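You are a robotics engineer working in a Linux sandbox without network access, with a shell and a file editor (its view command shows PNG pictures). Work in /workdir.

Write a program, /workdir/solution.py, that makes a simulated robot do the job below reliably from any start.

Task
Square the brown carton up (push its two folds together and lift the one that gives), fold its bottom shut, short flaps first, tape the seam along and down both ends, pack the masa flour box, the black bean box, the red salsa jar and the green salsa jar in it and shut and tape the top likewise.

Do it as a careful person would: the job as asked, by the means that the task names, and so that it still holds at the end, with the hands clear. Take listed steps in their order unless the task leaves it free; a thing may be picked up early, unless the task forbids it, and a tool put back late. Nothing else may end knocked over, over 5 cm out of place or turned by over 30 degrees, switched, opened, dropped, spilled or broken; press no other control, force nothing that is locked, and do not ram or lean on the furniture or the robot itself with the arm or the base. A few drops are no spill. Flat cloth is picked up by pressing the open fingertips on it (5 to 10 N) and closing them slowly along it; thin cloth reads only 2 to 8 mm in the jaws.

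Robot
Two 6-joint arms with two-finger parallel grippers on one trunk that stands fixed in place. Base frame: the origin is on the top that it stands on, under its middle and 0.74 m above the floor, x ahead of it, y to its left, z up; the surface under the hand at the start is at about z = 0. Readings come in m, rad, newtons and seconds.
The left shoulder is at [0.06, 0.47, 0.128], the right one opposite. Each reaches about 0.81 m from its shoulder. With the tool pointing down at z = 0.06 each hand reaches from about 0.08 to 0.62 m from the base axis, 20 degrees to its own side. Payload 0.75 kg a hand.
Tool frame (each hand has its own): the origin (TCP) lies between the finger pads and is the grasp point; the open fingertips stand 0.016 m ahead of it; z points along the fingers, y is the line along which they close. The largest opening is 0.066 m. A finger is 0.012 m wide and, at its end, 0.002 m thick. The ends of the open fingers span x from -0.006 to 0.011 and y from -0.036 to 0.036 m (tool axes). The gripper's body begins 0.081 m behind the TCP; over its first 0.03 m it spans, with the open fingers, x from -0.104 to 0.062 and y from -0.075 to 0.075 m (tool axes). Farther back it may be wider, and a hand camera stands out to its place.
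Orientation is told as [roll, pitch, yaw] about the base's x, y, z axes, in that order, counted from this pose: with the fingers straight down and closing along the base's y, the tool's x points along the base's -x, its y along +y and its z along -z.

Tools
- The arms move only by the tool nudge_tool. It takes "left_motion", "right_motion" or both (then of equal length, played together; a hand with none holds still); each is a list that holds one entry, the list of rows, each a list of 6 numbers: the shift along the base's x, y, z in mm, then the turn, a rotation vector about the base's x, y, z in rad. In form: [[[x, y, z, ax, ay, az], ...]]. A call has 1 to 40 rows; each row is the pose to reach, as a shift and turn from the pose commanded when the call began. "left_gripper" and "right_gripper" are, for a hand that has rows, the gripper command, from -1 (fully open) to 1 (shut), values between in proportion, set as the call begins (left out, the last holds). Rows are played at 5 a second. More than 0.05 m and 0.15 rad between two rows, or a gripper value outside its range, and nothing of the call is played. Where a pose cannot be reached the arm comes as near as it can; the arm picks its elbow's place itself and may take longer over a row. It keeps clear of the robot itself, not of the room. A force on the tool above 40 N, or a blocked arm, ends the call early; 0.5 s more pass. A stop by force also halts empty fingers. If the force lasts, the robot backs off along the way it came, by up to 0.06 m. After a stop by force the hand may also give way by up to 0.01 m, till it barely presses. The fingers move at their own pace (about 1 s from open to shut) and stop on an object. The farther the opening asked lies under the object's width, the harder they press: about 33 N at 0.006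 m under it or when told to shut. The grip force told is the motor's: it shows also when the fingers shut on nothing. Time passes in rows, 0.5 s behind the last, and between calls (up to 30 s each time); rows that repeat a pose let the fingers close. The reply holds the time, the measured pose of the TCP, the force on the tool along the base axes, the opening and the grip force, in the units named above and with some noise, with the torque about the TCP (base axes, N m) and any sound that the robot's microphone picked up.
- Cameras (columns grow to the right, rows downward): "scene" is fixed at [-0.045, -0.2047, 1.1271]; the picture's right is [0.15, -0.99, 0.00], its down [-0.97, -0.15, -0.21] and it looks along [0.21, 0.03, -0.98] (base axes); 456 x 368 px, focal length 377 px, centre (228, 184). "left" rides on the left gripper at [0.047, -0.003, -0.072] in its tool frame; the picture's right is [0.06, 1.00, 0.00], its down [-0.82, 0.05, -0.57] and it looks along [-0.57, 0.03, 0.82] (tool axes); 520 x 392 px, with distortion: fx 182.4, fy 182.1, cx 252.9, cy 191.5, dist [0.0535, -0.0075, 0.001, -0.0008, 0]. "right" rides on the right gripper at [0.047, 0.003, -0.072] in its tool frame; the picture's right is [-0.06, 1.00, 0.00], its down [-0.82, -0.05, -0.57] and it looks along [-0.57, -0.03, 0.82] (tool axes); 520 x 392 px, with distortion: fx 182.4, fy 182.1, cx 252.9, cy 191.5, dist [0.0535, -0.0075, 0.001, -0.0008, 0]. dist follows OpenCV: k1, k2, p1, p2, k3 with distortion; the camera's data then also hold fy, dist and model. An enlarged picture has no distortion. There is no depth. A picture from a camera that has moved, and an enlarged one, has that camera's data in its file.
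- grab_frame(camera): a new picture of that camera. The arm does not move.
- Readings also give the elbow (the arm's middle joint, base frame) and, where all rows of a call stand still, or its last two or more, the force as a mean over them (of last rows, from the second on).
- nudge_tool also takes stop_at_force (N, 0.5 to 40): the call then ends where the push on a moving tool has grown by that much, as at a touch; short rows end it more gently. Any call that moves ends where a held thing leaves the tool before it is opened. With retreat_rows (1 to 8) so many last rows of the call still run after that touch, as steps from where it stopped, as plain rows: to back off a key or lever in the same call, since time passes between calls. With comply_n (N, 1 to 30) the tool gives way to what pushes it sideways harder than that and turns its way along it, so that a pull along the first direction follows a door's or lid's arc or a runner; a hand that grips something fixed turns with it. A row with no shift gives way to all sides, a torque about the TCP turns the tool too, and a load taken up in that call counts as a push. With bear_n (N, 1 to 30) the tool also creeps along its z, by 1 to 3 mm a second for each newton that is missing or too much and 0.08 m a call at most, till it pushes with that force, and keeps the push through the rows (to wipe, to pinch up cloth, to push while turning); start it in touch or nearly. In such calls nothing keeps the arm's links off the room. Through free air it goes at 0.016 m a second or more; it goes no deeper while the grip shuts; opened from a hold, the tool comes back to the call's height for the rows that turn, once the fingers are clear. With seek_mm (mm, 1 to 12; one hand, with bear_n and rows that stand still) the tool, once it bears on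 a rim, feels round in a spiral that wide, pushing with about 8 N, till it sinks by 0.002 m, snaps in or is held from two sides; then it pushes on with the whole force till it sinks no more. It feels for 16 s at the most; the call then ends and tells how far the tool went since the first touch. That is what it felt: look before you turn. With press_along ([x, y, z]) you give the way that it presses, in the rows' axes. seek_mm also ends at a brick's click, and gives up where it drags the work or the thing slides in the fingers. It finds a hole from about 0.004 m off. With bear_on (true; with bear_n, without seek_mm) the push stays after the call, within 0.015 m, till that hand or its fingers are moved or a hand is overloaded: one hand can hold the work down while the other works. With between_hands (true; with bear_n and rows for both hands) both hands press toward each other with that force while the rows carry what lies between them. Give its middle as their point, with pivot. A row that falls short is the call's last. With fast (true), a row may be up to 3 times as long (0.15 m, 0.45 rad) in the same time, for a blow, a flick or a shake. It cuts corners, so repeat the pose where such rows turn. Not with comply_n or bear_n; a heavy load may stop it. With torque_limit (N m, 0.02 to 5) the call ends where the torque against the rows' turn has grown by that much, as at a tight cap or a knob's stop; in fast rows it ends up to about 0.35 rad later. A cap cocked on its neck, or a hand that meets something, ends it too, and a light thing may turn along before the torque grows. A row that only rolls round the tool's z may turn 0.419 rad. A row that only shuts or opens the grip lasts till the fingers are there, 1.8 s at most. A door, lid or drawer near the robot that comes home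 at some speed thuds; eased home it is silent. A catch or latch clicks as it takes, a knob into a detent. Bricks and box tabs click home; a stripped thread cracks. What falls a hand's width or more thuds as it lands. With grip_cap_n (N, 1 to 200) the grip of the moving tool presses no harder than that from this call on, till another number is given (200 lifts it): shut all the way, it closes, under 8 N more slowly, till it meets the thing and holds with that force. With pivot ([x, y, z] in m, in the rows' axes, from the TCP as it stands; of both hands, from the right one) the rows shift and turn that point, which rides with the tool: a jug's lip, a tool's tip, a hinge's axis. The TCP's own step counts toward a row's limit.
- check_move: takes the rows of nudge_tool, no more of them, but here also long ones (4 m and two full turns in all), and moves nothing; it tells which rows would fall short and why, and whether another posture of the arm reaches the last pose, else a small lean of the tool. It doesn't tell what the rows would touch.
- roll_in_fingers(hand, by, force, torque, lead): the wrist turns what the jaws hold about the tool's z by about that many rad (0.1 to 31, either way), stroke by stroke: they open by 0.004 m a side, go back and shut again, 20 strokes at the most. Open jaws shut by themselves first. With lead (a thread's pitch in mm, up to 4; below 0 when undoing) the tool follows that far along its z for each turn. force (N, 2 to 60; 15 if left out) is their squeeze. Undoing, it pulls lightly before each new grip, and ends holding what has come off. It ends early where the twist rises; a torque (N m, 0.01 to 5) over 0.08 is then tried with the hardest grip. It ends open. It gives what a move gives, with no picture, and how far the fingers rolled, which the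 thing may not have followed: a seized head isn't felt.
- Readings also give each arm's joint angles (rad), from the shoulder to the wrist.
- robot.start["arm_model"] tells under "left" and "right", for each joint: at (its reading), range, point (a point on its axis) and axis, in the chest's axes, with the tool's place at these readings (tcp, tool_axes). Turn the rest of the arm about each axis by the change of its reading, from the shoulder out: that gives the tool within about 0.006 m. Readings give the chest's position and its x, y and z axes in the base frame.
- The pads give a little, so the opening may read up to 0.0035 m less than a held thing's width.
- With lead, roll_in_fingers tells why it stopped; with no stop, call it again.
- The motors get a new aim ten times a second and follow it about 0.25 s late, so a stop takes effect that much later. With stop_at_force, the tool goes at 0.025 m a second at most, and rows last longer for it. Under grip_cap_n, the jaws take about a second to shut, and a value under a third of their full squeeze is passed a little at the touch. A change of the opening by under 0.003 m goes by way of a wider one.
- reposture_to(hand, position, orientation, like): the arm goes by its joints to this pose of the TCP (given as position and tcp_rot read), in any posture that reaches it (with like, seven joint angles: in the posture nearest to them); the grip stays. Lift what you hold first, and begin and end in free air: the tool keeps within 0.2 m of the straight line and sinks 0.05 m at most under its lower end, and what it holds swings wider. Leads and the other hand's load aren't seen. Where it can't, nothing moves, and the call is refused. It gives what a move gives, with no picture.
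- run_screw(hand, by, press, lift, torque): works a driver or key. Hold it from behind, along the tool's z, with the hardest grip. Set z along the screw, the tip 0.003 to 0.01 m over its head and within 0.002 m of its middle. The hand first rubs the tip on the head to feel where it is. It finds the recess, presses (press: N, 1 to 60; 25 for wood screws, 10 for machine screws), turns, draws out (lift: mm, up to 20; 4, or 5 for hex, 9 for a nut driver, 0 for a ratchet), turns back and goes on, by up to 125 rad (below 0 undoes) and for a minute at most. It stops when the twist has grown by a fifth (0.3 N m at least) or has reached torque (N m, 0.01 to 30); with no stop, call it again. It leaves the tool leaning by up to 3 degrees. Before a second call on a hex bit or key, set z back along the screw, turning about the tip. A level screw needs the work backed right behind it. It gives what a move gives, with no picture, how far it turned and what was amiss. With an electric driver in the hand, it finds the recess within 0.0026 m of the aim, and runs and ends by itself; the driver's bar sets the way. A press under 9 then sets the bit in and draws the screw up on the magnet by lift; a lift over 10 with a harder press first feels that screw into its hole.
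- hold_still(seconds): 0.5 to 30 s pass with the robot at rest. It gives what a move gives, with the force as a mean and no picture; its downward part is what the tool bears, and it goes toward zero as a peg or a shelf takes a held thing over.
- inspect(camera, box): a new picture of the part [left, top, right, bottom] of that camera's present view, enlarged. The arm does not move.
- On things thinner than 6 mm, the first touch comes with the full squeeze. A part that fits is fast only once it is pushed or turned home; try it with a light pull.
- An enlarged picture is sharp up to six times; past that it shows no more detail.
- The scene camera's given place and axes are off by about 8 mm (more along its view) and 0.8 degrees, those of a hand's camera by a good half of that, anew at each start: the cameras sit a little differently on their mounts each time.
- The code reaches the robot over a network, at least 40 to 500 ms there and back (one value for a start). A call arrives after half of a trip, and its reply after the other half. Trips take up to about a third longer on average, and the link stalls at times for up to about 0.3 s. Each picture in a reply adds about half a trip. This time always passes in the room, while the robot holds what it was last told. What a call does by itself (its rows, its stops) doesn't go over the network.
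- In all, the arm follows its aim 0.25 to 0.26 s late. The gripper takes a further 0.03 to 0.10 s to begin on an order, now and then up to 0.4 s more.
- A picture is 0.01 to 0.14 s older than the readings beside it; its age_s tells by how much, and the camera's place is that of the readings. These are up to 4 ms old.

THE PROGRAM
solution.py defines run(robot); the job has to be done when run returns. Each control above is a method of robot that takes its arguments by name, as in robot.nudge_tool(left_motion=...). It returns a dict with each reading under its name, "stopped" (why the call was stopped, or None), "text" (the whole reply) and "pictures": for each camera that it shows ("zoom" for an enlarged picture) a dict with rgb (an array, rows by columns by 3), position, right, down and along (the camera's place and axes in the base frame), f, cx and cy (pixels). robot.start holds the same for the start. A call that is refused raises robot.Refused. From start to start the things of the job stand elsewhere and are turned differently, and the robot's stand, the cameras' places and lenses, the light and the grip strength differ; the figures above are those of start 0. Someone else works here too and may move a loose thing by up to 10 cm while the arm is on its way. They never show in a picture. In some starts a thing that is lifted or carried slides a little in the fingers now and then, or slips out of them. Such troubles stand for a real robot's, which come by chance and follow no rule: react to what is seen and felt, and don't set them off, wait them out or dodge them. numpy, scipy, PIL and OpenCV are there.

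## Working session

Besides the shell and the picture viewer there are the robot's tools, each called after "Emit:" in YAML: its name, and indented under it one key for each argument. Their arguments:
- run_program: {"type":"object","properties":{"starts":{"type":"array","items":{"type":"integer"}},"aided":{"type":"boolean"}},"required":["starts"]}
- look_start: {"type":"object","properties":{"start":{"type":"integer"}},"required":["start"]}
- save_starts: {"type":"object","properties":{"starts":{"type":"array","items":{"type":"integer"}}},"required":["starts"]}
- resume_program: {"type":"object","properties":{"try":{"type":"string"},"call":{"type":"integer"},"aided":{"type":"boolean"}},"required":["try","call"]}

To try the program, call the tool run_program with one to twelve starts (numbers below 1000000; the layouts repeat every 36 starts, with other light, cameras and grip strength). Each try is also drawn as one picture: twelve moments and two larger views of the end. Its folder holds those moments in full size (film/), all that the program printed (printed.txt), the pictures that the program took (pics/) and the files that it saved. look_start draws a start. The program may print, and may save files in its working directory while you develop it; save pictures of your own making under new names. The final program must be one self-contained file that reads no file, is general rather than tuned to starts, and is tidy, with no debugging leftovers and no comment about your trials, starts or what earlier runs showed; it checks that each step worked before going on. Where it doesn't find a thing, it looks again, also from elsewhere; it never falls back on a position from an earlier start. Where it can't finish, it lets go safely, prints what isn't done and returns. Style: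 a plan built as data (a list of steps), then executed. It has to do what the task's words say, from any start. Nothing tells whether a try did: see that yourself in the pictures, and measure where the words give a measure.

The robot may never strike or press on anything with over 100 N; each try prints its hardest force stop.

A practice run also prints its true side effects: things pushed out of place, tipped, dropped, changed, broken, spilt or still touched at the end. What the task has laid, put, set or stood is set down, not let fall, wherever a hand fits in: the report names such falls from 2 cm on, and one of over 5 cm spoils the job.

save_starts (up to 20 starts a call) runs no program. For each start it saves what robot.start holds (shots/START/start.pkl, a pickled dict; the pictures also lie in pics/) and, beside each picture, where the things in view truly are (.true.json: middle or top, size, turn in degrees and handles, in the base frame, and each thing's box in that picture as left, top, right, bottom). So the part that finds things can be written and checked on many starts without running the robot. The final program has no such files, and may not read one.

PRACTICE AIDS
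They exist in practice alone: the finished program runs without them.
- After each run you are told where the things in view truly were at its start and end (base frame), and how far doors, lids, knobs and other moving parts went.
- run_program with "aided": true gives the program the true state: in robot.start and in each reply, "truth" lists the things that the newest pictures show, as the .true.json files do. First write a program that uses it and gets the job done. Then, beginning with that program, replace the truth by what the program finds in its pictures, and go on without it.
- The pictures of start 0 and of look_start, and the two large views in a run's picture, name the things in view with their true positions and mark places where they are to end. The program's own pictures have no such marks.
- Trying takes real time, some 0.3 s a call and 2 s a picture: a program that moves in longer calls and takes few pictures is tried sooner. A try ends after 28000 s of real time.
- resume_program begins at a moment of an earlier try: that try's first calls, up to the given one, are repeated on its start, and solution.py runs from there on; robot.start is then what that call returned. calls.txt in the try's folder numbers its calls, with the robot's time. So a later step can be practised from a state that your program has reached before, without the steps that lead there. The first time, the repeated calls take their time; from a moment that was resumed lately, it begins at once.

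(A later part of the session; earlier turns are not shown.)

```bash
cd /workdir/dev; wc -l *.py; cat kin.py cam.py space.py
```

```text
  125 base.py
  175 calib.py
   38 cam.py
  102 dbg.py
   22 e1.py
   11 e10.py
   36 e11.py
   28 e12.py
   21 e13.py
   51 e14.py
   29 e15.py
   21 e16.py
   28 e17.py
   38 e18.py
   49 e19.py
   28 e2.py
    7 e20.py
   26 e21.py
   19 e22.py
   37 e23.py
   30 e24.py
   17 e25.py
   33 e26.py
   18 e27.py
   27 e28.py
   31 e29.py
   33 e3.py
   37 e30.py
   36 e31.py
   50 e32.py
   19 e4.py
   22 e5.py
   24 e6.py
   17 e7.py
   22 e8.py
   36 e9.py
   26 e_cal.py
   26 e_cal2.py
  139 kin.py
    6 pb.py
  269 rig.py
   74 space.py
   15 tp.py
  102 xh.py
 2000 total
import numpy as np
from scipy.spatial.transform import Rotation as Rot

DOWN = np.diag([-1.0, 1.0, -1.0])
X, Y, Z = np.eye(3)
SIDES = ('left', 'right')


def vec(*a):
    return np.array(a, float)


def unit(v):
    v = np.asarray(v, float)
    return v / np.linalg.norm(v)


def rot(axis, angle):
    return Rot.from_rotvec(np.asarray(axis, float) * angle).as_matrix()


def rotvec(R):
    return Rot.from_matrix(R).as_rotvec()


def pose(p, R=None):
    T = np.eye(4)
    T[:3, 3] = p
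    if R is not None:
        T[:3, :3] = R
    return T


def inv(T):
    return pose(-T[:3, :3].T @ T[:3, 3], T[:3, :3].T)


def at(T, p):
    return np.asarray(p, float) @ T[:3, :3].T + T[:3, 3]


def aim(z, back):
    """Tool axes with the fingers along z and the hand camera on the side of `back`."""
    z = unit(z)
    x = unit(np.asarray(back, float) - z * np.dot(back, z))
    return np.column_stack([x, np.cross(z, x), z])


def blend(A, B, t):
    R = Rot.from_rotvec(rotvec(B[:3, :3] @ A[:3, :3].T) * t).as_matrix() @ A[:3, :3]
    return pose(A[:3, 3] + (B[:3, 3] - A[:3, 3]) * t, R)


def apart(A, B):
    return np.linalg.norm(A[:3, 3] - B[:3, 3]), np.linalg.norm(rotvec(A[:3, :3] @ B[:3, :3].T))


SHOULDER = {'left': vec(0.06, 0.47, 0.128), 'right': vec(0.06, -0.47, 0.128)}
SIGN = {'left': vec(-1, 1, 1, -1, 1, -1), 'right': vec(1, 1, 1, 1, 1, 1)}
UPPER, FORE, HAND = vec(0.0596, 0, 0.3), 0.3, 0.1998
LOW = vec(-3.054, -1.815, 0.035, -3.054, -1.832, -3.054)
HIGH = vec(3.054, 1.221, 3.106, 3.054, 2.199, 3.054)


def rz(a):
    c, s = np.cos(a), np.sin(a)
    return np.array([[c, -s, 0], [s, c, 0], [0, 0, 1.0]])


def ry(a):
    c, s = np.cos(a), np.sin(a)
    return np.array([[c, 0, s], [0, 1.0, 0], [-s, 0, c]])


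def rx(a):
    c, s = np.cos(a), np.sin(a)
    return np.array([[1.0, 0, 0], [0, c, -s], [0, s, c]])


def chain(side, q):
    """Tool pose, joint points and joint axes; q is counted as for the right arm."""
    R0 = rz(q[0])
    R1 = R0 @ ry(q[1])
    R2 = R1 @ ry(q[2])
    R3 = R2 @ rz(q[3])
    R4 = R3 @ ry(q[4])
    s = SHOULDER[side]
    e = s + R1 @ UPPER
    w = e + R2[:, 2] * FORE
    T = pose(w + R4[:, 2] * HAND, R4 @ rz(q[5]))
    return T, np.array([s, s, e, w, w, w]), np.array([Z, R0[:, 1], R0[:, 1], R2[:, 2], R3[:, 1], R4[:, 2]])


def fk(side, q):
    return chain(side, q)[0]


def jacobian(side, q):
    T, points, axes = chain(side, q)
    return np.vstack([np.cross(axes, T[:3, 3] - points).T, axes.T])


def wrap(a):
    return (a + np.pi) % (2 * np.pi) - np.pi


def ik(side, T, near=None):
    """Joint angles for a tool pose, in the posture nearest to `near`; None if out of reach."""
    w = T[:3, 3] - T[:3, 2] * HAND - SHOULDER[side]
    upper, lead = np.linalg.norm(UPPER), np.arctan2(UPPER[0], UPPER[2])
    r, d = np.hypot(w[0], w[1]), np.linalg.norm(w)
    c = (d * d - upper ** 2 - FORE ** 2) / (2 * upper * FORE)
    if abs(c) > 1:
        return None
    bend = np.arccos(c)
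    q0 = np.arctan2(w[1], w[0])
    q1 = np.arctan2(r, w[2]) - np.arctan2(FORE * np.sin(bend), upper + FORE * c) - lead
    q2 = bend + lead
    M = (rz(q0) @ ry(q1 + q2)).T @ T[:3, :3]
    q3, q4, q5 = np.arctan2(M[1, 2], M[0, 2]), np.arccos(np.clip(M[2, 2], -1, 1)), np.arctan2(M[2, 1], -M[2, 0])
    both = [vec(q0, q1, q2, q3, q4, q5), vec(q0, q1, q2, wrap(q3 + np.pi), -q4, wrap(q5 + np.pi))]
    if near is None:
        return min(both, key=lambda q: abs(q[3]))
    for q in both:
        q[[3, 5]] = near[[3, 5]] + wrap(q[[3, 5]] - near[[3, 5]])
    return min(both, key=lambda q: np.abs(q - near).sum())


def postures(side, T):
    """All joint angles within the limits for a tool pose."""
    q = ik(side, T)
    if q is None:
        return []
    flipped = vec(*q[:3], wrap(q[3] + np.pi), -q[4], wrap(q[5] + np.pi))
    return [p for p in (q, flipped) if margin(p) > 0]


def margin(q):
    return -1.0 if q is None else min((q - LOW).min(), (HIGH - q).min())
import cv2
from scipy.ndimage import map_coordinates
from scipy.optimize import least_squares


class Camera:
    """A picture with its lens and its place (columns of T: right, down, along)."""

    def __init__(self, pic, T=None):
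        self.rgb = pic.get('rgb')
        self.K = np.array([[pic['f'], 0, pic['cx']], [0, pic.get('fy', pic['f']), pic['cy']], [0, 0, 1]])
        self.dist = np.array(pic.get('dist', np.zeros(5)), float)
        R = Rot.from_matrix(np.column_stack([pic['right'], pic['down'], pic['along']])).as_matrix()
        self.told = pose(pic['position'], R)
        self.T = self.told if T is None else T

    def project(self, points, T=None):
        p = at(inv(self.T if T is None else T), points)
        x, y = np.moveaxis(p[..., :2] / np.maximum(p[..., 2:], 1e-3), -1, 0)
        k1, k2, p1, p2, _ = self.dist
        r = np.minimum(x * x + y * y, 4.0)
        s = 1 + k1 * r + k2 * r * r
        u = x * s + 2 * p1 * x * y + p2 * (r + 2 * x * x)
        v = y * s + p1 * (r + 2 * y * y) + 2 * p2 * x * y
        return np.stack([self.K[0, 0] * u + self.K[0, 2], self.K[1, 1] * v + self.K[1, 2]], -1) - 0.5

    def local_rays(self, px):
        px = np.asarray(px, float) + 0.5
        n = cv2.undistortPointsIter(px.reshape(-1, 1, 2), self.K, self.dist, None, None, (3, 30, 1e-6)).reshape(px.shape)
        d = np.concatenate([n, np.ones(px.shape[:-1] + (1,))], -1)
        return d / np.linalg.norm(d, axis=-1, keepdims=True)

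    def rays(self, px):
        return self.local_rays(px) @ self.T[:3, :3].T

    def on_plane(self, px, z=0.0):
        d = self.rays(px)
        return self.T[:3, 3] + d * (z - self.T[2, 3]) / d[..., 2:]


# Balls that cover the hand (tool axes: x, y, z, radius) and the table's fixtures (middle, half sizes).
HULL = np.array([(3, 34, 11, 8), (3, -34, 11, 8), (3, 0, 11, 8), (0, 39, -12, 17), (0, -39, -12, 17), (-2, 40, -45, 28),
                 (-2, -40, -45, 28), (0, 56, -85, 27), (0, -56, -85, 27), (0, 0, -85, 27), (45, 0, -81, 22),
                 (-88, 0, -117, 32), (-50, 0, -115, 22), (-9, 0, -125, 35), (0, 0, -165, 36), (0, 0, -200, 42)]) / 1000
FIXTURES = {'pole': (pose((0, 0, 0.6)), vec(0.02, 0.02, 0.6)), 'pole foot': (pose((0, 0, 0)), vec(0.045, 0.045, 0.03)),
            'table': (pose((0, 0, -0.5)), vec(2, 2, 0.5)), 'wall': (pose((1.18, 0, 0)), vec(0.5, 2, 2)),
            'left base': (pose((0.04, 0.47, 0)), vec(0.09, 0.08, 0.1)),
            'right base': (pose((0.04, -0.47, 0)), vec(0.09, 0.08, 0.1))}


def balls(side, q, load=None):
    """Balls that cover the forearm, the hand and what it holds."""
    T, points, _ = chain(side, q)
    hull = HULL if load is None else np.vstack([HULL, load])
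    forearm = np.linspace(points[2], points[3], 6)[:-1]
    return np.vstack([at(T, hull[:, :3]), forearm]), np.r_[hull[:, 3], [0.042] * 5]


class Space:
    """The room round one arm: boxes, and the other arm as it stands."""

    def __init__(self, side, boxes, other, load=None):
        self.side, self.other, self.load, self.names = side, other, load, list(boxes)
        self.frames = np.array([inv(T) for T, _ in boxes.values()])
        self.halves = np.array([half for _, half in boxes.values()])

    def gaps(self, q):
        """The arm's distance from each box and, last, from the other arm."""
        p, r = balls(self.side, q, self.load)
        d = abs(p @ self.frames[:, :3, :3].transpose(0, 2, 1) + self.frames[:, None, :3, 3]) - self.halves[:, None]
        boxes = np.linalg.norm(d.clip(0), axis=2) + d.max(2).clip(None, 0) - r
        arms = np.linalg.norm(p[:, None] - self.other[0], axis=2) - r[:, None] - self.other[1]
        return np.r_[boxes.min(1), arms.min()]

    def route(self, start, goal, room=0.02):
        """Corners of a free way through joint space; near its ends it may be as tight as they are."""
        ends = [(q, self.gaps(q) - 0.002) for q in (start, goal)]

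        def free(a, b):
            n = int(np.abs(b - a).max() / 0.04) + 2
            for t in (np.arange(n) * 0.618 + 0.5) % 1:
                q = a + (b - a) * t
                need = np.min([g + 0.03 * np.abs(q - e).max() for e, g in ends], 0).clip(None, room)
                if (self.gaps(q) < need).any():
                    return False
            return True

        if free(start, goal):
            return [goal]
        chance = np.random.default_rng(0)
        trees, best = [[[start]], [[goal]]], None
        for i in range(600):
            spread = 0.15 + i / 600
            q = start + (goal - start) * chance.uniform(size=6) + chance.normal(size=6) * spread - vec(0, 0.2, 0.1, 0, 0, 0)
            if margin(q) < 0.1:
                continue
            ways = []
            for tree in trees:
                near = sorted(tree, key=lambda way: length(way + [q]) + length([way[-1], q]))[:2]
                way = next((way + [q] for way in near if free(way[-1], q)), None)
                if way:
                    tree.append(way)
                    ways.append(way)
            if len(ways) == 2:
                best = min(filter(None, (best, ways[0] + ways[1][-2::-1])), key=length)
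            if best and i > 40:
                return best[1:]
        raise Trouble('the %s arm finds no free way' % self.side)


def length(way):
    return np.linalg.norm(np.diff(way, axis=0) * vec(1.5, 1.5, 1.5, 1, 1, 0.6), axis=1).sum()
```

```bash
cd /workdir/dev; cat rig.py calib.py
```

```text
class Trouble(Exception):
    """A step did not work."""


OPEN = 0.066
GIVE = vec(0, 0.0312, 0.0276, 0.108, 0.084, 0)
FRICTION = vec(0.0048, 0.0026, 0.0079, 0.0021, 0.0017, 0.0044)
LOAD_FRICTION = vec(0, 0.52, 0.06, 0.18, 0.38, 0)
STIFFNESS = vec(70, 265, 227, 77, 99, 45)


def path_of(start, targets, speed=0.15, spin=0.6):
    """Poses at five a second on straight lines through the targets."""
    out = []
    for end in targets:
        d, a = apart(start, end)
        n = max(1, int(np.ceil(5 * max(d / speed, a / spin))))
        out += [blend(start, end, (i + 1) / n) for i in range(n)]
        start = end
    return out


class Arm:
    """What is known of one arm. Joint angles and poses are the true ones, after calibration."""

    def __init__(self, side, reading):
        self.side = side
        self.offset = np.zeros(6)
        self.lens = np.eye(4)
        self.lean = np.zeros(6)
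        self.trim = np.zeros(6)
        self.load = None
        self.burden = np.zeros(4)
        self.take(reading)
        self.resync()

    def take(self, reading):
        self.raw = np.delete(reading[self.side + '_joint angles'], 2) * SIGN[self.side]
        turn = Rot.from_euler('xyz', reading[self.side + '_tcp_rot']).as_matrix() @ DOWN
        self.told = pose(reading[self.side + '_position'], turn)
        self.gap = reading[self.side + '_finger_gap']
        self.squeeze = reading[self.side + '_grasp_force']
        self.force = np.array(reading[self.side + '_wrist_force'])
        self.torque = np.array(reading[self.side + '_wrist_torque'])

    def sag(self, q):
        """How far the soft joints hang beyond their command; the burden is a place on the tool and a share of the hand's weight."""
        T, points, axes = chain(self.side, q)
        levers = (0.37 * vec(0, 1, 0, 0, 0, 0)[:, None] * (points[2] - points) + 0.21 * vec(0, 1, 1, 0, 0, 0)[:, None] * (points[3] - points)
                  + at(T, vec(-0.015, 0, -0.125)) - points + self.burden[3] * (at(T, self.burden[:3]) - points))
        return -np.cross(axes, levers)[:, 2] * GIVE

    def resync(self):
        """After a stop the command is the pose that the arm stands in."""
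        self.cmd, self.goal, self.anchored = self.told, self.q, False
        self.lean, self.trim = np.zeros(6), np.zeros(6)

    @property
    def q(self):
        return self.raw + self.offset

    @property
    def T(self):
        return fk(self.side, self.q) @ inv(fk(self.side, self.raw)) @ self.told

    @property
    def aimed(self):
        return fk(self.side, self.goal)

    def solve(self, poses, near=None):
        """Joint angles along a path of poses."""
        out, q = [], self.goal if near is None else near
        for T in poses:
            q = ik(self.side, T, q)
            if margin(None if q is None else q - self.offset) < 0.01:
                raise Trouble('the %s arm cannot reach %s' % (self.side, np.round(T[:3, 3], 3)))
            out.append(q)
        return out

    def pressing(self, T, force, point=(0, 0, 0.017)):
        """The pose to aim at so that the tool, held up at T, pushes with this force at one of its points."""
        q = ik(self.side, T, self.goal)
        if q is None:
            return T
        _, points, axes = chain(self.side, q)
        return fk(self.side, q + np.cross(axes, at(T, point) - points) @ force / STIFFNESS)

    def swing(self, q, start=None, pace=1.0):
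        """Joint angles along a straight line in joint space."""
        start = self.goal if start is None else start
        P = [fk(self.side, start + (q - start) * t) for t in np.linspace(0, 1, 11)]
        d, a = np.max([apart(A, B) for A, B in zip(P, P[1:])], 0) * 10
        n = int(max(d / 0.042, a / 0.135, np.abs(q - start).max() / 0.17) / pace) + 1
        return [start + (q - start) * (i + 1) / n for i in range(n)]

    def commands(self, joints):
        """Poses to command so that the joints, soft and sticky, pass through these angles."""
        out = []
        for q in joints:
            sag = self.sag(q)
            friction = FRICTION + LOAD_FRICTION * abs(sag)
            self.lean = np.clip(self.lean + 5 * (q - self.goal) / friction, -1, 1)
            self.goal = q
            out.append(fk(self.side, q - self.offset - sag + self.lean * friction + self.trim))
        return out


class Rig:
    """The robot's controls, in true poses."""

    def __init__(self, robot):
        self.robot = robot
        self.arms = {s: Arm(s, robot.start) for s in SIDES}
        self.left, self.right = self.arms['left'], self.arms['right']
        scene = robot.start['pictures']['scene']
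        self.frame = scene['rgb'].shape[1::-1]
        self.scene = Camera(scene)
        self.lenses = {s: Camera(robot.start['pictures'][s]) for s in SIDES}
        self.mounts = {s: inv(self.arms[s].told) @ self.lenses[s].told for s in SIDES}
        self.heard = ''
        self.boxes = dict(FIXTURES)

    def call(self, name, **args):
        reply = getattr(self.robot, name)(**args)
        if 'left_position' in reply:
            for arm in self.arms.values():
                arm.take(reply)
        return reply

    def play(self, joints, gaps=None, **options):
        """Runs the arms together through lists of joint angles; False if they were stopped."""
        n = max(len(j) for j in joints.values())
        cmds = {a: a.commands(list(j) + [j[-1]] * (n - len(j))) for a, j in joints.items()}
        rows, last = {a: [] for a in cmds}, {a: a.cmd for a in cmds}
        for i in range(n):
            steps = [apart(last[a], c[i]) for a, c in cmds.items()]
            k = int(max(max(d / 0.049, t / 0.147) for d, t in steps)) + 1
            for a, c in cmds.items():
                rows[a] += [blend(last[a], c[i], (j + 1) / k) for j in range(k)]
                last[a] = c[i]
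        for i in range(0, len(rows[a]), 40):
            args = dict(options)
            for a, poses in rows.items():
                args[a.side + '_motion'] = [[
                    np.r_[(T[:3, 3] - a.cmd[:3, 3]) * 1000, rotvec(T[:3, :3] @ a.cmd[:3, :3].T)].round(5).tolist()
                    for T in poses[i:i + 40]]]
                a.cmd = poses[i:i + 40][-1]
                if gaps and a in gaps:
                    args[a.side + '_gripper'] = float(1 - 2 * np.clip(gaps[a] / OPEN, 0, 1))
            reply = self.call('nudge_tool', **args)
            self.heard = reply['text']
            if reply['stopped'] or 'out of reach' in reply['text']:
                for a in rows:
                    a.resync()
                return False
        return True

    def move(self, arm, *targets, speed=0.15, spin=0.6, gap=None, **options):
        joints = arm.solve(path_of(arm.aimed, targets, speed, spin))
        return self.play({arm: joints}, None if gap is None else {arm: gap}, **options)

    def move_both(self, left, right, speed=0.15, spin=0.6, gaps=None):
        """Both hands through their targets, arriving at each pair together."""
        paths, last = {self.left: [], self.right: []}, (self.left.aimed, self.right.aimed)
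        for pair in zip(left, right):
            n = max(len(path_of(A, [B], speed, spin)) for A, B in zip(last, pair))
            for path, A, B in zip(paths.values(), last, pair):
                path += [blend(A, B, (i + 1) / n) for i in range(n)]
            last = pair
        return self.play({a: a.solve(p) for a, p in paths.items()}, gaps)

    def swing(self, goals, gaps=None, pace=1.0):
        """Moves arms by their joints; a goal is a pose, joint angles or a list of those."""
        joints = {}
        for arm, targets in goals.items():
            joints[arm], last = [], arm.goal
            for g in targets if isinstance(targets, list) else [targets]:
                q = g if g.ndim == 1 else arm.solve([g], last)[0]
                joints[arm] += arm.swing(q, last, pace)
                last = q
            arm.trim = np.zeros(6)
        return self.play(joints, gaps)

    def other(self, arm):
        return self.left if arm is self.right else self.right

    def space(self, arm):
        other = self.other(arm)
        return Space(arm.side, self.boxes, balls(other.side, other.goal, other.load), arm.load)

    def posture(self, arm, poses):
        """The joint angles nearest to the present ones from which the tool can pass through these poses."""
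        path = [poses[0]] + path_of(poses[0], poses[1:])
        for q in sorted(postures(arm.side, poses[0]), key=lambda q: length([arm.goal, q])):
            try:
                joints = arm.solve(path, q)
            except Trouble:
                continue
            if len(joints) < 2 or np.abs(np.diff(joints, axis=0)).max() < 0.6:
                return q
        raise Trouble('the %s arm cannot reach %s' % (arm.side, np.round(poses[-1][:3, 3], 3)))

    def travel(self, arm, goal, *onward, gap=None):
        """Goes round what is in the way, to joint angles or to a pose from which the onward poses are reached."""
        q = goal if goal.ndim == 1 else self.posture(arm, [goal, *onward])
        for _ in range(3):
            if not arm.anchored or apart(arm.T, arm.aimed)[0] > 0.007:
                self.anchor(arm, arm.q)
            corners, start = [], arm.goal
            for end in self.space(arm).route(arm.goal, q):
                if start[4] * end[4] < 0:
                    before, after = np.clip((start[4] - np.sign(start[4]) * vec(0.2, -0.2)) / (start[4] - end[4]), 0, 1)
                    self.swing({arm: corners + [start + (end - start) * before]})
                    self.anchor(arm, start + (end - start) * after)
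                    corners = []
                corners.append(end)
                start = end
            if self.swing({arm: corners}, None if gap is None else {arm: gap}) and np.abs(arm.q - q).max() < 0.2:
                return
            arm.resync()
        raise Trouble('the %s arm was stopped on its way' % arm.side)

    def anchor(self, arm, q):
        """Commands joint angles outright; this also takes the wrist through its stretched posture."""
        arm.trim = np.zeros(6)
        T = arm.commands([q])[0]
        self.call('reposture_to', hand=arm.side, position=T[:3, 3].tolist(),
                  orientation=Rot.from_matrix(T[:3, :3] @ DOWN).as_euler('xyz').tolist(),
                  like=np.insert((q - arm.offset) * SIGN[arm.side], 2, 0).tolist())
        arm.cmd, arm.anchored = T, True

    def settle(self, *arms, within=0.0015, tries=2):
        """Takes out what the joints have fallen short by, in free air."""
        for _ in range(tries):
            off = [a for a in arms if apart(a.T, a.aimed)[0] > within]
            if not off:
                return
            for a in off:
                error = a.goal - a.q
                a.lean = np.where(abs(error) > 0.002, np.sign(error), a.lean)
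                a.trim += np.clip(error, -0.01, 0.01) * 0.8
            self.play({a: [a.goal] for a in off})

    def grip(self, arm, gap, rows=4, **options):
        return self.play({arm: [arm.goal] * rows}, {arm: gap}, **options)

    def place_of(self, name):
        if name == 'scene':
            return self.scene.T
        return self.arms[name].T @ self.mounts[name] @ self.arms[name].lens

    def look(self, name, around=None):
        """A picture from a camera; enlarged to the given points, if there are any."""
        if around is None:
            picture = self.call('grab_frame', camera=name)['pictures'][name]
        else:
            lens = self.scene if name == 'scene' else self.lenses[name]
            size = vec(*lens.rgb.shape[1::-1])
            px = np.clip(lens.project(around, self.place_of(name)), 0, size)
            half = size / 2 * np.clip((np.ptp(px, axis=0) / size).max(), 1 / 6, 1)
            middle = np.clip((px.min(0) + px.max(0)) / 2, half, size - half)
            box = np.r_[middle - half, middle + half].round().astype(int).tolist()
            picture = self.call('inspect', camera=name, box=box)['pictures']['zoom']
        camera = Camera(picture)
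        told = self.scene.told if name == 'scene' else self.arms[name].told @ self.mounts[name]
        camera.T = self.place_of(name) @ pose(np.zeros(3), told[:3, :3].T @ camera.told[:3, :3])
        return camera


def twist(x):
    return pose(x[:3], Rot.from_rotvec(x[3:6]).as_matrix())


def corners(middle, half):
    return np.asarray(middle) + np.array([[i, j, k] for i in (-1, 1) for j in (-1, 1) for k in (-1, 1)]) * half


def grey(rgb):
    return cv2.cvtColor(rgb, cv2.COLOR_RGB2GRAY)


def sheet_map(camera, sheet, size, scale):
    """For each cell of a grid on the plane `sheet`, the pixel that shows it."""
    u, v = np.meshgrid(np.arange(size[0]), np.arange(size[1]))
    grid = np.stack([(u - size[0] / 2) / scale, (v - size[1] / 2) / scale, u * 0], -1)
    return camera.project(at(sheet, grid)).astype(np.float32)


def flatten_on(camera, px):
    return grey(cv2.remap(camera.rgb, px[..., 0], px[..., 1], cv2.INTER_CUBIC))


def match_sheets(a, b):
    """The homography between two flattened views, with the matches that bear it out."""
    sift = cv2.SIFT_create(contrastThreshold=0.02)
    (ka, da), (kb, db) = (sift.detectAndCompute(cv2.normalize(g, None, 0, 255, cv2.NORM_MINMAX), None) for g in (a, b))
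    if min(len(ka), len(kb)) < 10:
        return None
    pairs = [m for m, n in cv2.BFMatcher().knnMatch(da, db, k=2) if m.distance < 0.82 * n.distance]
    if len(pairs) < 10:
        return None
    pa, pb = np.float32([ka[m.queryIdx].pt for m in pairs]), np.float32([kb[m.trainIdx].pt for m in pairs])
    H, good = cv2.findHomography(pa, pb, cv2.RANSAC, 3)
    if H is None or good.sum() < 10 or not 0.3 < np.linalg.det(H[:2, :2]) < 3:
        return None
    return H, pa[good[:, 0] > 0], pb[good[:, 0] > 0]


def sample(field, points):
    points = np.asarray(points, np.float32)
    return np.stack([map_coordinates(field[..., k], points.T[::-1], order=1) for k in range(field.shape[-1])], -1)


def triangulate(cameras, pixels):
    A, b = 0, 0
    for camera, px in zip(cameras, pixels):
        d = camera.rays(px)
        across = np.eye(3) - d[..., :, None] * d[..., None, :]
        A, b = A + across, b + across @ camera.T[:3, 3]
    return np.linalg.solve(A, b[..., None])[..., 0]


def sheet_pose(middle, normal):
    right = unit(np.cross(Z, normal))
    return pose(middle, np.column_stack([right, np.cross(-normal, right), -normal]))


def locate_sheet(scene, views, guess):
    """The leaflet's plane, from what the scene camera and the hand views see of it."""
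    maps = [sheet_map(c, guess, (900, 640), 1000) for c in [scene] + views]
    flats = [flatten_on(c, m) for c, m in zip([scene] + views, maps)]
    middles, normals = [], []
    for view, px, flat in zip(views, maps[1:], flats[1:]):
        found = match_sheets(flats[0], flat)
        if found and len(found[1]) >= 15:
            P = triangulate((scene, view), (sample(maps[0], found[1]), sample(px, found[2])))
            normal = np.linalg.svd(P - P.mean(0), full_matrices=False)[2][2]
            normals.append(normal * np.sign(normal[2]))
            middles.append(P)
    if not middles:
        return None
    return sheet_pose(np.percentile(np.vstack(middles), [3, 97], axis=0).mean(0), unit(np.median(normals, 0)))


def track_sheet(scene, views, sheet):
    """Marks of the leaflet: their scene pixels and, for each view, which of them it shows and where."""
    size = (640, 480)
    maps = [sheet_map(c, sheet, size, 1300) for c in [scene] + views]
    flats = [flatten_on(c, m) for c, m in zip([scene] + views, maps)]
    model = cv2.GaussianBlur(flats[0].astype(np.float32), (0, 0), 1.5)
    marks = cv2.goodFeaturesToTrack(model[50:-50, 50:-50], 160, 0.03, 17)[:, 0].astype(int) + 50
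    seen = []
    for view, px, flat in zip(views, maps[1:], flats[1:]):
        found, ids, places = match_sheets(flats[0], flat), [], []
        if found:
            px = cv2.warpPerspective(px, found[0], size, flags=cv2.INTER_LINEAR | cv2.WARP_INVERSE_MAP)
            image = cv2.GaussianBlur(flatten_on(view, px).astype(np.float32), (0, 0), 1.5)
            for j, (u, v) in enumerate(marks):
                patch = image[v - 22:v + 23, u - 22:u + 23]
                s = cv2.matchTemplate(patch, model[v - 16:v + 17, u - 16:u + 17], cv2.TM_CCOEFF_NORMED)
                b, a = np.unravel_index(s.argmax(), s.shape)
                if s.max() > 0.85 and 0 < min(a, b) and max(a, b) < 12 and patch.min() > 5:
                    da = (s[b, a - 1] - s[b, a + 1]) / 2 / (s[b, a - 1] - 2 * s[b, a] + s[b, a + 1] - 1e-9)
                    db = (s[b - 1, a] - s[b + 1, a]) / 2 / (s[b - 1, a] - 2 * s[b, a] + s[b + 1, a] - 1e-9)
                    ids.append(j)
                    places.append((u + a - 6 + da, v + b - 6 + db))
        seen.append((ids, sample(px, places)) if len(ids) >= 12 else None)
    return maps[0][marks[:, 1], marks[:, 0]], seen


def adjust(rig, scene, shots, sheet):
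    """Fits the joints' zero errors and the cameras' mounts to the views of the leaflet."""
    marks, seen = track_sheet(scene, [view for _, _, view in shots], sheet)
    rays = scene.local_rays(marks)
    used = [(arm, fk(arm.side, raw), raw, view) + s for (arm, raw, view), s in zip(shots, seen) if s]
    spread = np.r_[[0.008] * 3, [0.01] * 3, 1, 1, 1, np.tile(np.r_[[0.03] * 6, [0.003] * 3, [0.005] * 3], 2)]
    first = {'left': 9, 'right': 21}

    def places(x):
        S, L = scene.T @ twist(x[:6]), sheet @ twist(vec(0, 0, x[6], x[7], x[8], 0))
        d = rays @ S[:3, :3].T
        return S[:3, 3] + d * ((L[:3, 3] - S[:3, 3]) @ L[:3, 2] / (d @ L[:3, 2]))[:, None]

    def misfit(x):
        P, out = places(x), []
        for arm, told, raw, view, ids, px in used:
            k, mount = first[arm.side], rig.mounts[arm.side]
            T = fk(arm.side, raw + x[k:k + 6]) @ mount @ twist(x[k + 6:k + 12]) @ inv(told @ mount) @ view.told
            out.append(((view.project(P[ids], T) - px) * 182 / view.K[0, 0] * 4 / np.sqrt(len(ids))).ravel())
        return np.concatenate(out + [x / spread * 0.08])

    if min(sum(u[0] is arm for u in used) for arm in rig.arms.values()) < 4:
        return None
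    fit = least_squares(misfit, np.zeros(33), loss='soft_l1', f_scale=0.2, x_scale=spread.clip(0, 0.03), max_nfev=25)
    return fit.x, np.median(abs(fit.fun)), places(fit.x)[np.unique(np.concatenate([u[4] for u in used]))], len(used)


# Where the hand stands, how it is rolled about its line of sight, and how far that line lies off the camera's axis.
VIEWS = {
    'right': [((0.24, -0.30, 0.30), 0.0, -0.35), ((0.24, -0.42, 0.17), 0.5, 0.40), ((0.30, -0.20, 0.24), -0.4, 0.40),
              ((0.30, -0.05, 0.16), 0.5, 0.35), ((0.20, -0.10, 0.17), -0.5, -0.30), ((0.19, -0.22, 0.14), 0.1, 0.30),
              ((0.20, -0.38, 0.26), -0.3, -0.25)],
    'left': [((0.30, 0.18, 0.24), 0.0, -0.30), ((0.28, 0.02, 0.17), 0.4, -0.30), ((0.24, -0.08, 0.18), -0.5, 0.30),
             ((0.20, -0.02, 0.26), 0.5, 0.35), ((0.17, 0.12, 0.15), -0.4, -0.25), ((0.33, 0.08, 0.14), 0.0, 0.35),
             ((0.26, 0.24, 0.15), 0.5, 0.30)]}
REST = {'left': vec(-0.55, -0.55, 1.95, 0, 1.55, 0), 'right': vec(0.35, -0.75, 2.1, 0, 1.6, 0)}


def view_pose(point, target, roll, off):
    sight = unit(target - vec(*point) - 0.06 * Z)
    return pose(point, aim(sight, rot(sight, roll) @ -Z) @ ry(0.607 - off))


def calibrate(rig):
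    """Learns the true hand and camera poses by looking at the leaflet from many postures."""
    sheet = sheet_pose(vec(0.54, -0.28, 0.13), unit(vec(-2, 0, 1)))
    shots, scene = [], None
    rig.swing({rig.left: REST['left'], rig.right: REST['right']})
    for arm in (rig.right, rig.left):
        for i, (point, roll, off) in enumerate(VIEWS[arm.side]):
            if i == 0 and scene is None:
                scene = rig.look('scene', at(sheet, corners(np.zeros(3), vec(0.32, 0.22, 0.04))))
            q = ik(arm.side, view_pose(point, sheet[:3, 3], roll, off))
            if margin(q) < 0.08:
                continue
            rig.swing({arm: [q, q]})
            around = at(sheet, corners(np.zeros(3), vec(0.26, 0.18, 0))) if arm is rig.left else None
            shots.append((arm, arm.raw, rig.look(arm.side, around)))
            if arm is rig.right and i in (2, 6):
                found = locate_sheet(scene, [s[2] for s in shots], sheet)
                sheet = sheet if found is None else found
        rig.swing({arm: REST[arm.side]})
    scene = rig.look('scene', at(sheet, corners(np.zeros(3), vec(0.23, 0.17, 0))))
    result = adjust(rig, scene, shots, sheet)
    if result is None or result[1] > 0.2:
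        raise Trouble('the leaflet could not be matched for the calibration')
    x, _, rig.leaflet, _ = result
    rig.scene.T = scene.T @ twist(x[:6]) @ inv(scene.T) @ rig.scene.T
    for arm, k in ((rig.left, 9), (rig.right, 21)):
        arm.offset, arm.lens = x[k:k + 6], twist(x[k + 6:k + 12])
        arm.goal = arm.goal + arm.offset
    return result
```

```bash
cd /workdir/dev; cat dbg.py xh.py e13.py
```

```text
import pickle, os, time, signal, traceback
np.set_printoptions(precision=4, suppress=True, linewidth=170)


def watchdog(wall=900, cpu=200):
    def bark(*a):
        raise SystemExit('watchdog')
    signal.signal(signal.SIGALRM, bark); signal.alarm(wall)
    signal.signal(signal.SIGPROF, bark); signal.setitimer(signal.ITIMER_PROF, cpu)
watchdog()

TRUTH, COUNT, LOG = {}, [0], []
_call = Rig.call
def _logged(self, name, **args):
    COUNT[0] += 1
    r = _call(self, name, **args)
    for t in r.get('truth') or []:
        TRUTH[t['name'].replace('brown carton ', '')] = dict(t, n=COUNT[0])
    if name != 'nudge_tool' and 'heard' in r.get('text', ''): print('   !!', COUNT[0], name, [l for l in r['text'].split('\n') if 'heard' in l])
    if name == 'nudge_tool':
        odd = [l for l in r['text'].split('\n') if not l.startswith(('left_', 'right_', 'chest', 'clock')) and 'joints allow' not in l and 'stops so far' not in l]
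        if odd or r['stopped']:
            print('   !!', COUNT[0], odd)
        LOG.append({a.side: (a.goal.copy(), a.q, a.lean.copy(), 0, a.force) for a in self.arms.values() if a.side + '_motion' in args})
    return r
Rig.call = _logged

def flatten(o):
    if isinstance(o, Arm): return ('@arm', o.side)
    if isinstance(o, Rig): return ('@rig',)
    if type(o).__module__ == Rig.__module__ and hasattr(o, '__dict__') and not callable(o):
        return ('@obj', type(o).__name__, {k: flatten(v) for k, v in o.__dict__.items()})
    if isinstance(o, dict): return {k: flatten(v) for k, v in o.items()}
    if isinstance(o, list): return [flatten(v) for v in o]
    return o

def inflate(o, rig):
    if isinstance(o, tuple) and o and isinstance(o[0], str):
        if o[0] == '@arm': return rig.arms[o[1]]
        if o[0] == '@rig': return rig
        if o[0] == '@obj':
            x = globals()[o[1]].__new__(globals()[o[1]]); x.__dict__.update(inflate(o[2], rig)); return x
    if isinstance(o, dict): return {k: inflate(v, rig) for k, v in o.items()}
    if isinstance(o, list): return [inflate(v, rig) for v in o]
    return o

def save(rig, name=None, extra=None):
    d = dict(arms={s: a.__dict__ for s, a in rig.arms.items()}, n=COUNT[0], truth=TRUTH, extra=flatten(extra),
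             rig=flatten({k: v for k, v in rig.__dict__.items() if k not in ('robot', 'arms', 'left', 'right')}))
    pickle.dump(d, open('ck%d.pkl' % COUNT[0], 'wb'))
    pickle.dump(LOG, open('log.pkl', 'wb'))
    print('## saved', name or '', 'call', COUNT[0])

def begin(robot, run=None, n=None):
    for t in robot.start.get('truth') or []:
        TRUTH[t['name'].replace('brown carton ', '')] = t
    if run is None:
        return Rig(robot), None
    import glob
    d = pickle.load(open(glob.glob('/workdir/runs/%03d_*/ck%d.pkl' % (run, n))[0], 'rb'))
    rig = Rig.__new__(Rig); rig.robot = robot; rig.arms = {}
    for s in SIDES:
        rig.arms[s] = Arm.__new__(Arm); rig.arms[s].__dict__.update(dict(load=None, trim=np.zeros(6), burden=np.zeros(4), anchored=False), **d['arms'][s])
    rig.left, rig.right = rig.arms['left'], rig.arms['right']
    rig.boxes = dict(FIXTURES)
    rig.__dict__.update(inflate(d['rig'], rig)); COUNT[0] = d['n']
    TRUTH.update({**d['truth'], **TRUTH})
    return rig, inflate(d['extra'], rig)

def show(a, tag=''):
    M, C = a.T, a.aimed
    print(f'[{COUNT[0]}] {tag} {a.side} p', M[:3, 3], 'err', np.round((M[:3, 3] - C[:3, 3]) * 1000, 1), np.round(np.degrees(rotvec(M[:3, :3] @ C[:3, :3].T)), 1), 'F', a.force, 'gap', a.gap, a.squeeze)

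def cube(c, r):
    return np.asarray(c) + np.array([[i, j, k] for i in (-1, 1) for j in (-1, 1) for k in (-1, 1)]) * r

def peek(rig, c, r=0.15, cam='scene', tag=''):
    p = rig.look(cam, cube(c, r))
    n = COUNT[0]
    print(f'[{n}] {tag}', ' '.join('%s=%.0f' % (k.replace(' flap', '').replace(' bottom', 'B').replace(' top', 'T').replace(' wall', 'W'), t['now']) for k, t in sorted(TRUTH.items()) if 'now' in t and t.get('n') == n and abs(t['now']) > 1.5),
          [(k, t.get('centre') or t.get('top'), t.get('yaw'), t.get('tilt')) for k, t in TRUTH.items() if k in ('brown carton',) and t.get('n') == n])
    return p


_play = Rig.play
QUIET = set()
def _checked(self, joints, gaps=None, **options):
    for a, js in joints.items():
        sp = self.space(a)
        o = self.other(a)
        worst = np.full(len(sp.names) + 1, 9.0)
        for i, q in enumerate(js):
            if o in joints: sp.other = balls(o.side, joints[o][min(i, len(joints[o]) - 1)], o.load)
            worst = np.minimum(worst, sp.gaps(q))
            if os.environ.get('V'): print('      ', a.side[0], np.round(fk(a.side, q)[:3, 3], 3), np.round(q, 2), {n: round(w * 1000) for n, w in zip(sp.names + ['arm'], sp.gaps(q)) if w < 0.005 and n not in QUIET})
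        bad = {n: round(w * 1000) for n, w in zip(sp.names + ['arm'], worst) if w < (0.005 if n != 'table' else -0.003) and n not in QUIET}
        if bad: print('   ~~', COUNT[0] + 1, a.side, bad)
    return _play(self, joints, gaps, **options)
Rig.play = _checked
DRY = 'dry' in os.getcwd()


def down(p, yaw=0.0):
    return pose(p, rz(yaw) @ DOWN)

def hand(p, z, back):
    return pose(p, aim(z, back))

def best_yaw(arm, p, yaw, any_yaw=False):
    out = np.arctan2(*(p - SHOULDER[arm.side])[1::-1])
    return out if any_yaw else out + wrap(2 * (yaw - out)) / 2

def shift(T, *d):
    return pose(T[:3, 3] + (vec(*d) if len(d) == 3 else d[0]), T[:3, :3])

def carry(rig, arm, p, yaw, to, yaw2, jar):
    p, to = vec(p[0], p[1], 0.052), vec(to[0], to[1], 0.052)
    A, B = down(p, best_yaw(arm, p, yaw, jar)), down(to, best_yaw(arm, to, yaw2, jar))
    rig.swing({arm: shift(A, 0, 0, 0.07)}, {arm: OPEN}); rig.settle(arm)
    rig.move(arm, A); show(arm, 'at')
    rig.grip(arm, 0); show(arm, 'grip')
    rig.move(arm, shift(A, 0, 0, 0.085))
    rig.swing({arm: shift(B, 0, 0, 0.085)})
    rig.move(arm, B); show(arm, 'put')
    rig.grip(arm, OPEN)
    rig.move(arm, shift(B, 0, 0, 0.07))

def tip(p, R):
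    return pose(p - R[:, 2] * 0.016, R)

def gun_truth():
    g = TRUTH['red tape gun']
    h = np.array(g['handles'][0]); c = np.array(g['centre'])
    yaw = np.radians(g['yaw']); R = rz(yaw)
    return pose(vec(c[0], c[1], 0.03) + R @ vec(0.141, -0.055, 0), R)

def gun_at(p, t, lean):
    """Gun frame with roller centre p, travel t, handle leaning forward by lean from the vertical."""
    a = -(Z * np.cos(lean) + t * np.sin(lean)); k = np.cross(Z, t)
    return pose(p, np.column_stack([a, np.cross(k, a), k]))

def gun_grip(alpha, a, k=-0.006):
    return hand(vec(a, 0.037, k), vec(np.cos(alpha), 0, -np.sin(alpha)), -Z)

def gun_in_hand(arm, nsign=None):
    """Gun frame from the truth's two points and the pinch axis."""
    g = TRUTH['red tape gun']; h = np.array(g['handles'][0]); c = np.array(g['centre'])
    n = arm.T[:3, 1] * np.sign(arm.T[:3, 1] @ (c - h) if nsign is None else nsign)
    d = c - h; a = unit(d - n * (d @ n))
    pitch = np.arctan2(d @ n, np.linalg.norm(d - n * (d @ n))) - np.arctan2(0.018, 0.093)
    R = np.column_stack([a, n, np.cross(a, n)])
    G = pose(h - R @ vec(-0.234, 0.037, 0), R)
    H = inv(G) @ arm.T
    print('  gun: roller', G[:3, 3], 'grip at', H[:3, 3], 'alpha %.1f pitch %.1f' % (np.degrees(np.arctan2(-H[2, 2], H[0, 2])), np.degrees(pitch)), 'gap', arm.gap)
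    return G, H

def watch(rig, arm, eye, target, up=Z):
    """Puts the hand camera at eye, looking at target."""
    sight = unit(np.asarray(target) - eye)
    R = aim(sight, up) @ ry(0.607 - 0.3)
    rig.travel(arm, pose(eye - R @ vec(0.047, 0, -0.072), R))

def lying():
    """lf, direction to the right fold, wall angle: from the truth."""
    c = TRUTH.get('brown carton'); w = TRUTH['left wall']
    ax = -unit(np.array(w['axis']) * vec(1, 1, 0)); u = np.cross(ax, Z)
    p = np.array(w['pivot']); th = np.radians(w['now'])
    return p * vec(1, 1, 0) - u * 0.15 * np.cos(th), u, w['now']

def nose(p, R, d):
    """Hand pose whose fingertips' corner that leads along d is at p."""
    c = max((R @ vec(x, 0, 0.016) for x in (-0.006, 0.011)), key=lambda c: c @ d)
    return pose(p - c, R)

def el(d, e):
    return aim(d * np.cos(np.radians(e)) - Z * np.sin(np.radians(e)), -d * np.sin(np.radians(e)) - Z * np.cos(np.radians(e)))

def tips(p, R):
    return pose(p - R @ vec(0.0035, 0, 0.017), R)

def finger(p, R, d, gap=OPEN):
    """Hand pose with the tip of the finger on the side of d at p."""
    return pose(p - R @ vec(0.0035, np.sign(R[:, 1] @ d) * (gap / 2 + 0.001), 0.017), R)

def carton_truth():
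    """Frame at the walls' middle: x from the right wall to the left, z toward the top flaps."""
    g = lambda k: np.array(TRUTH[k]['centre'])
    l, r = g('left wall'), g('right wall')
    u = unit(l - r); h = np.array(TRUTH['left wall']['axis']) * -1.0; h = unit(h - u * (h @ u))
    return pose((l + r) / 2, np.column_stack([u, np.cross(h, u), h]))

def clamp_pose(c, d, roll, half, tilt=0.0):
    """Hand that points along d at the wall `half` before c; roll 0 has the camera below."""
    R = aim(d, -Z); axis = d * np.sign(d[1])
    R = rot(axis, roll) @ R @ ry(tilt)
    return tips(c - d * half, R)

def truth_boxes(rig):
    for k in ('masa flour box', 'black bean box', 'red salsa jar', 'green salsa jar', 'red tape gun', 'carton leaflet'):
        if k in TRUTH:
            t = TRUTH[k]
            rig.boxes[k] = (pose(t['centre'], rz(np.radians(t['yaw']))), np.array(t['size']) / 2)
D = np.radians
def toward(d, e): return el(d, e)
def on_wall(p, R, d):
    return tips(p - d * 0.005 * abs(R[:, 0] @ d), R)
def heading(a): return vec(np.cos(a), np.sin(a), 0)
def swept(C, d, half, z, a, r, off=0.0, thick=0.003):
    a = D(a); d = C[:3, :3] @ d
    return C[:3, 3] + z * Z - d * half + r * (Z * np.cos(a) + d * np.sin(a)) + thick * (Z * np.sin(a) - d * np.cos(a)) + off * np.cross(Z, d)
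def upright_truth():
    g = lambda k: np.array(TRUTH[k]['centre'])
    K = carton_truth(); u = K[:3, 0] * np.sign(K[0, 0])
    return pose(K[:3, 3], rz(np.arctan2(u[1], u[0])))
def clamped(c, yaw, roll, half, skew=0.0):
    u = heading(yaw)
    return [on_wall(c - d * half, rz(skew) @ rot(u, roll) @ aim(d, -Z), d) for d in (-u, u)]
def mover(rig):
    def go(*pairs, **k): rig.move_both([p[0] for p in pairs], [p[1] for p in pairs], **k); show(rig.left); show(rig.right)
    return go
def both_to(rig, way, gaps=(None, None), order=(0, 1)):
    for i in order: rig.travel((rig.left, rig.right)[i], *[w[i] for w in way], gap=gaps[i])
def truth_or(c, yaw): return pose(c, rz(yaw)) if DRY else upright_truth()
```

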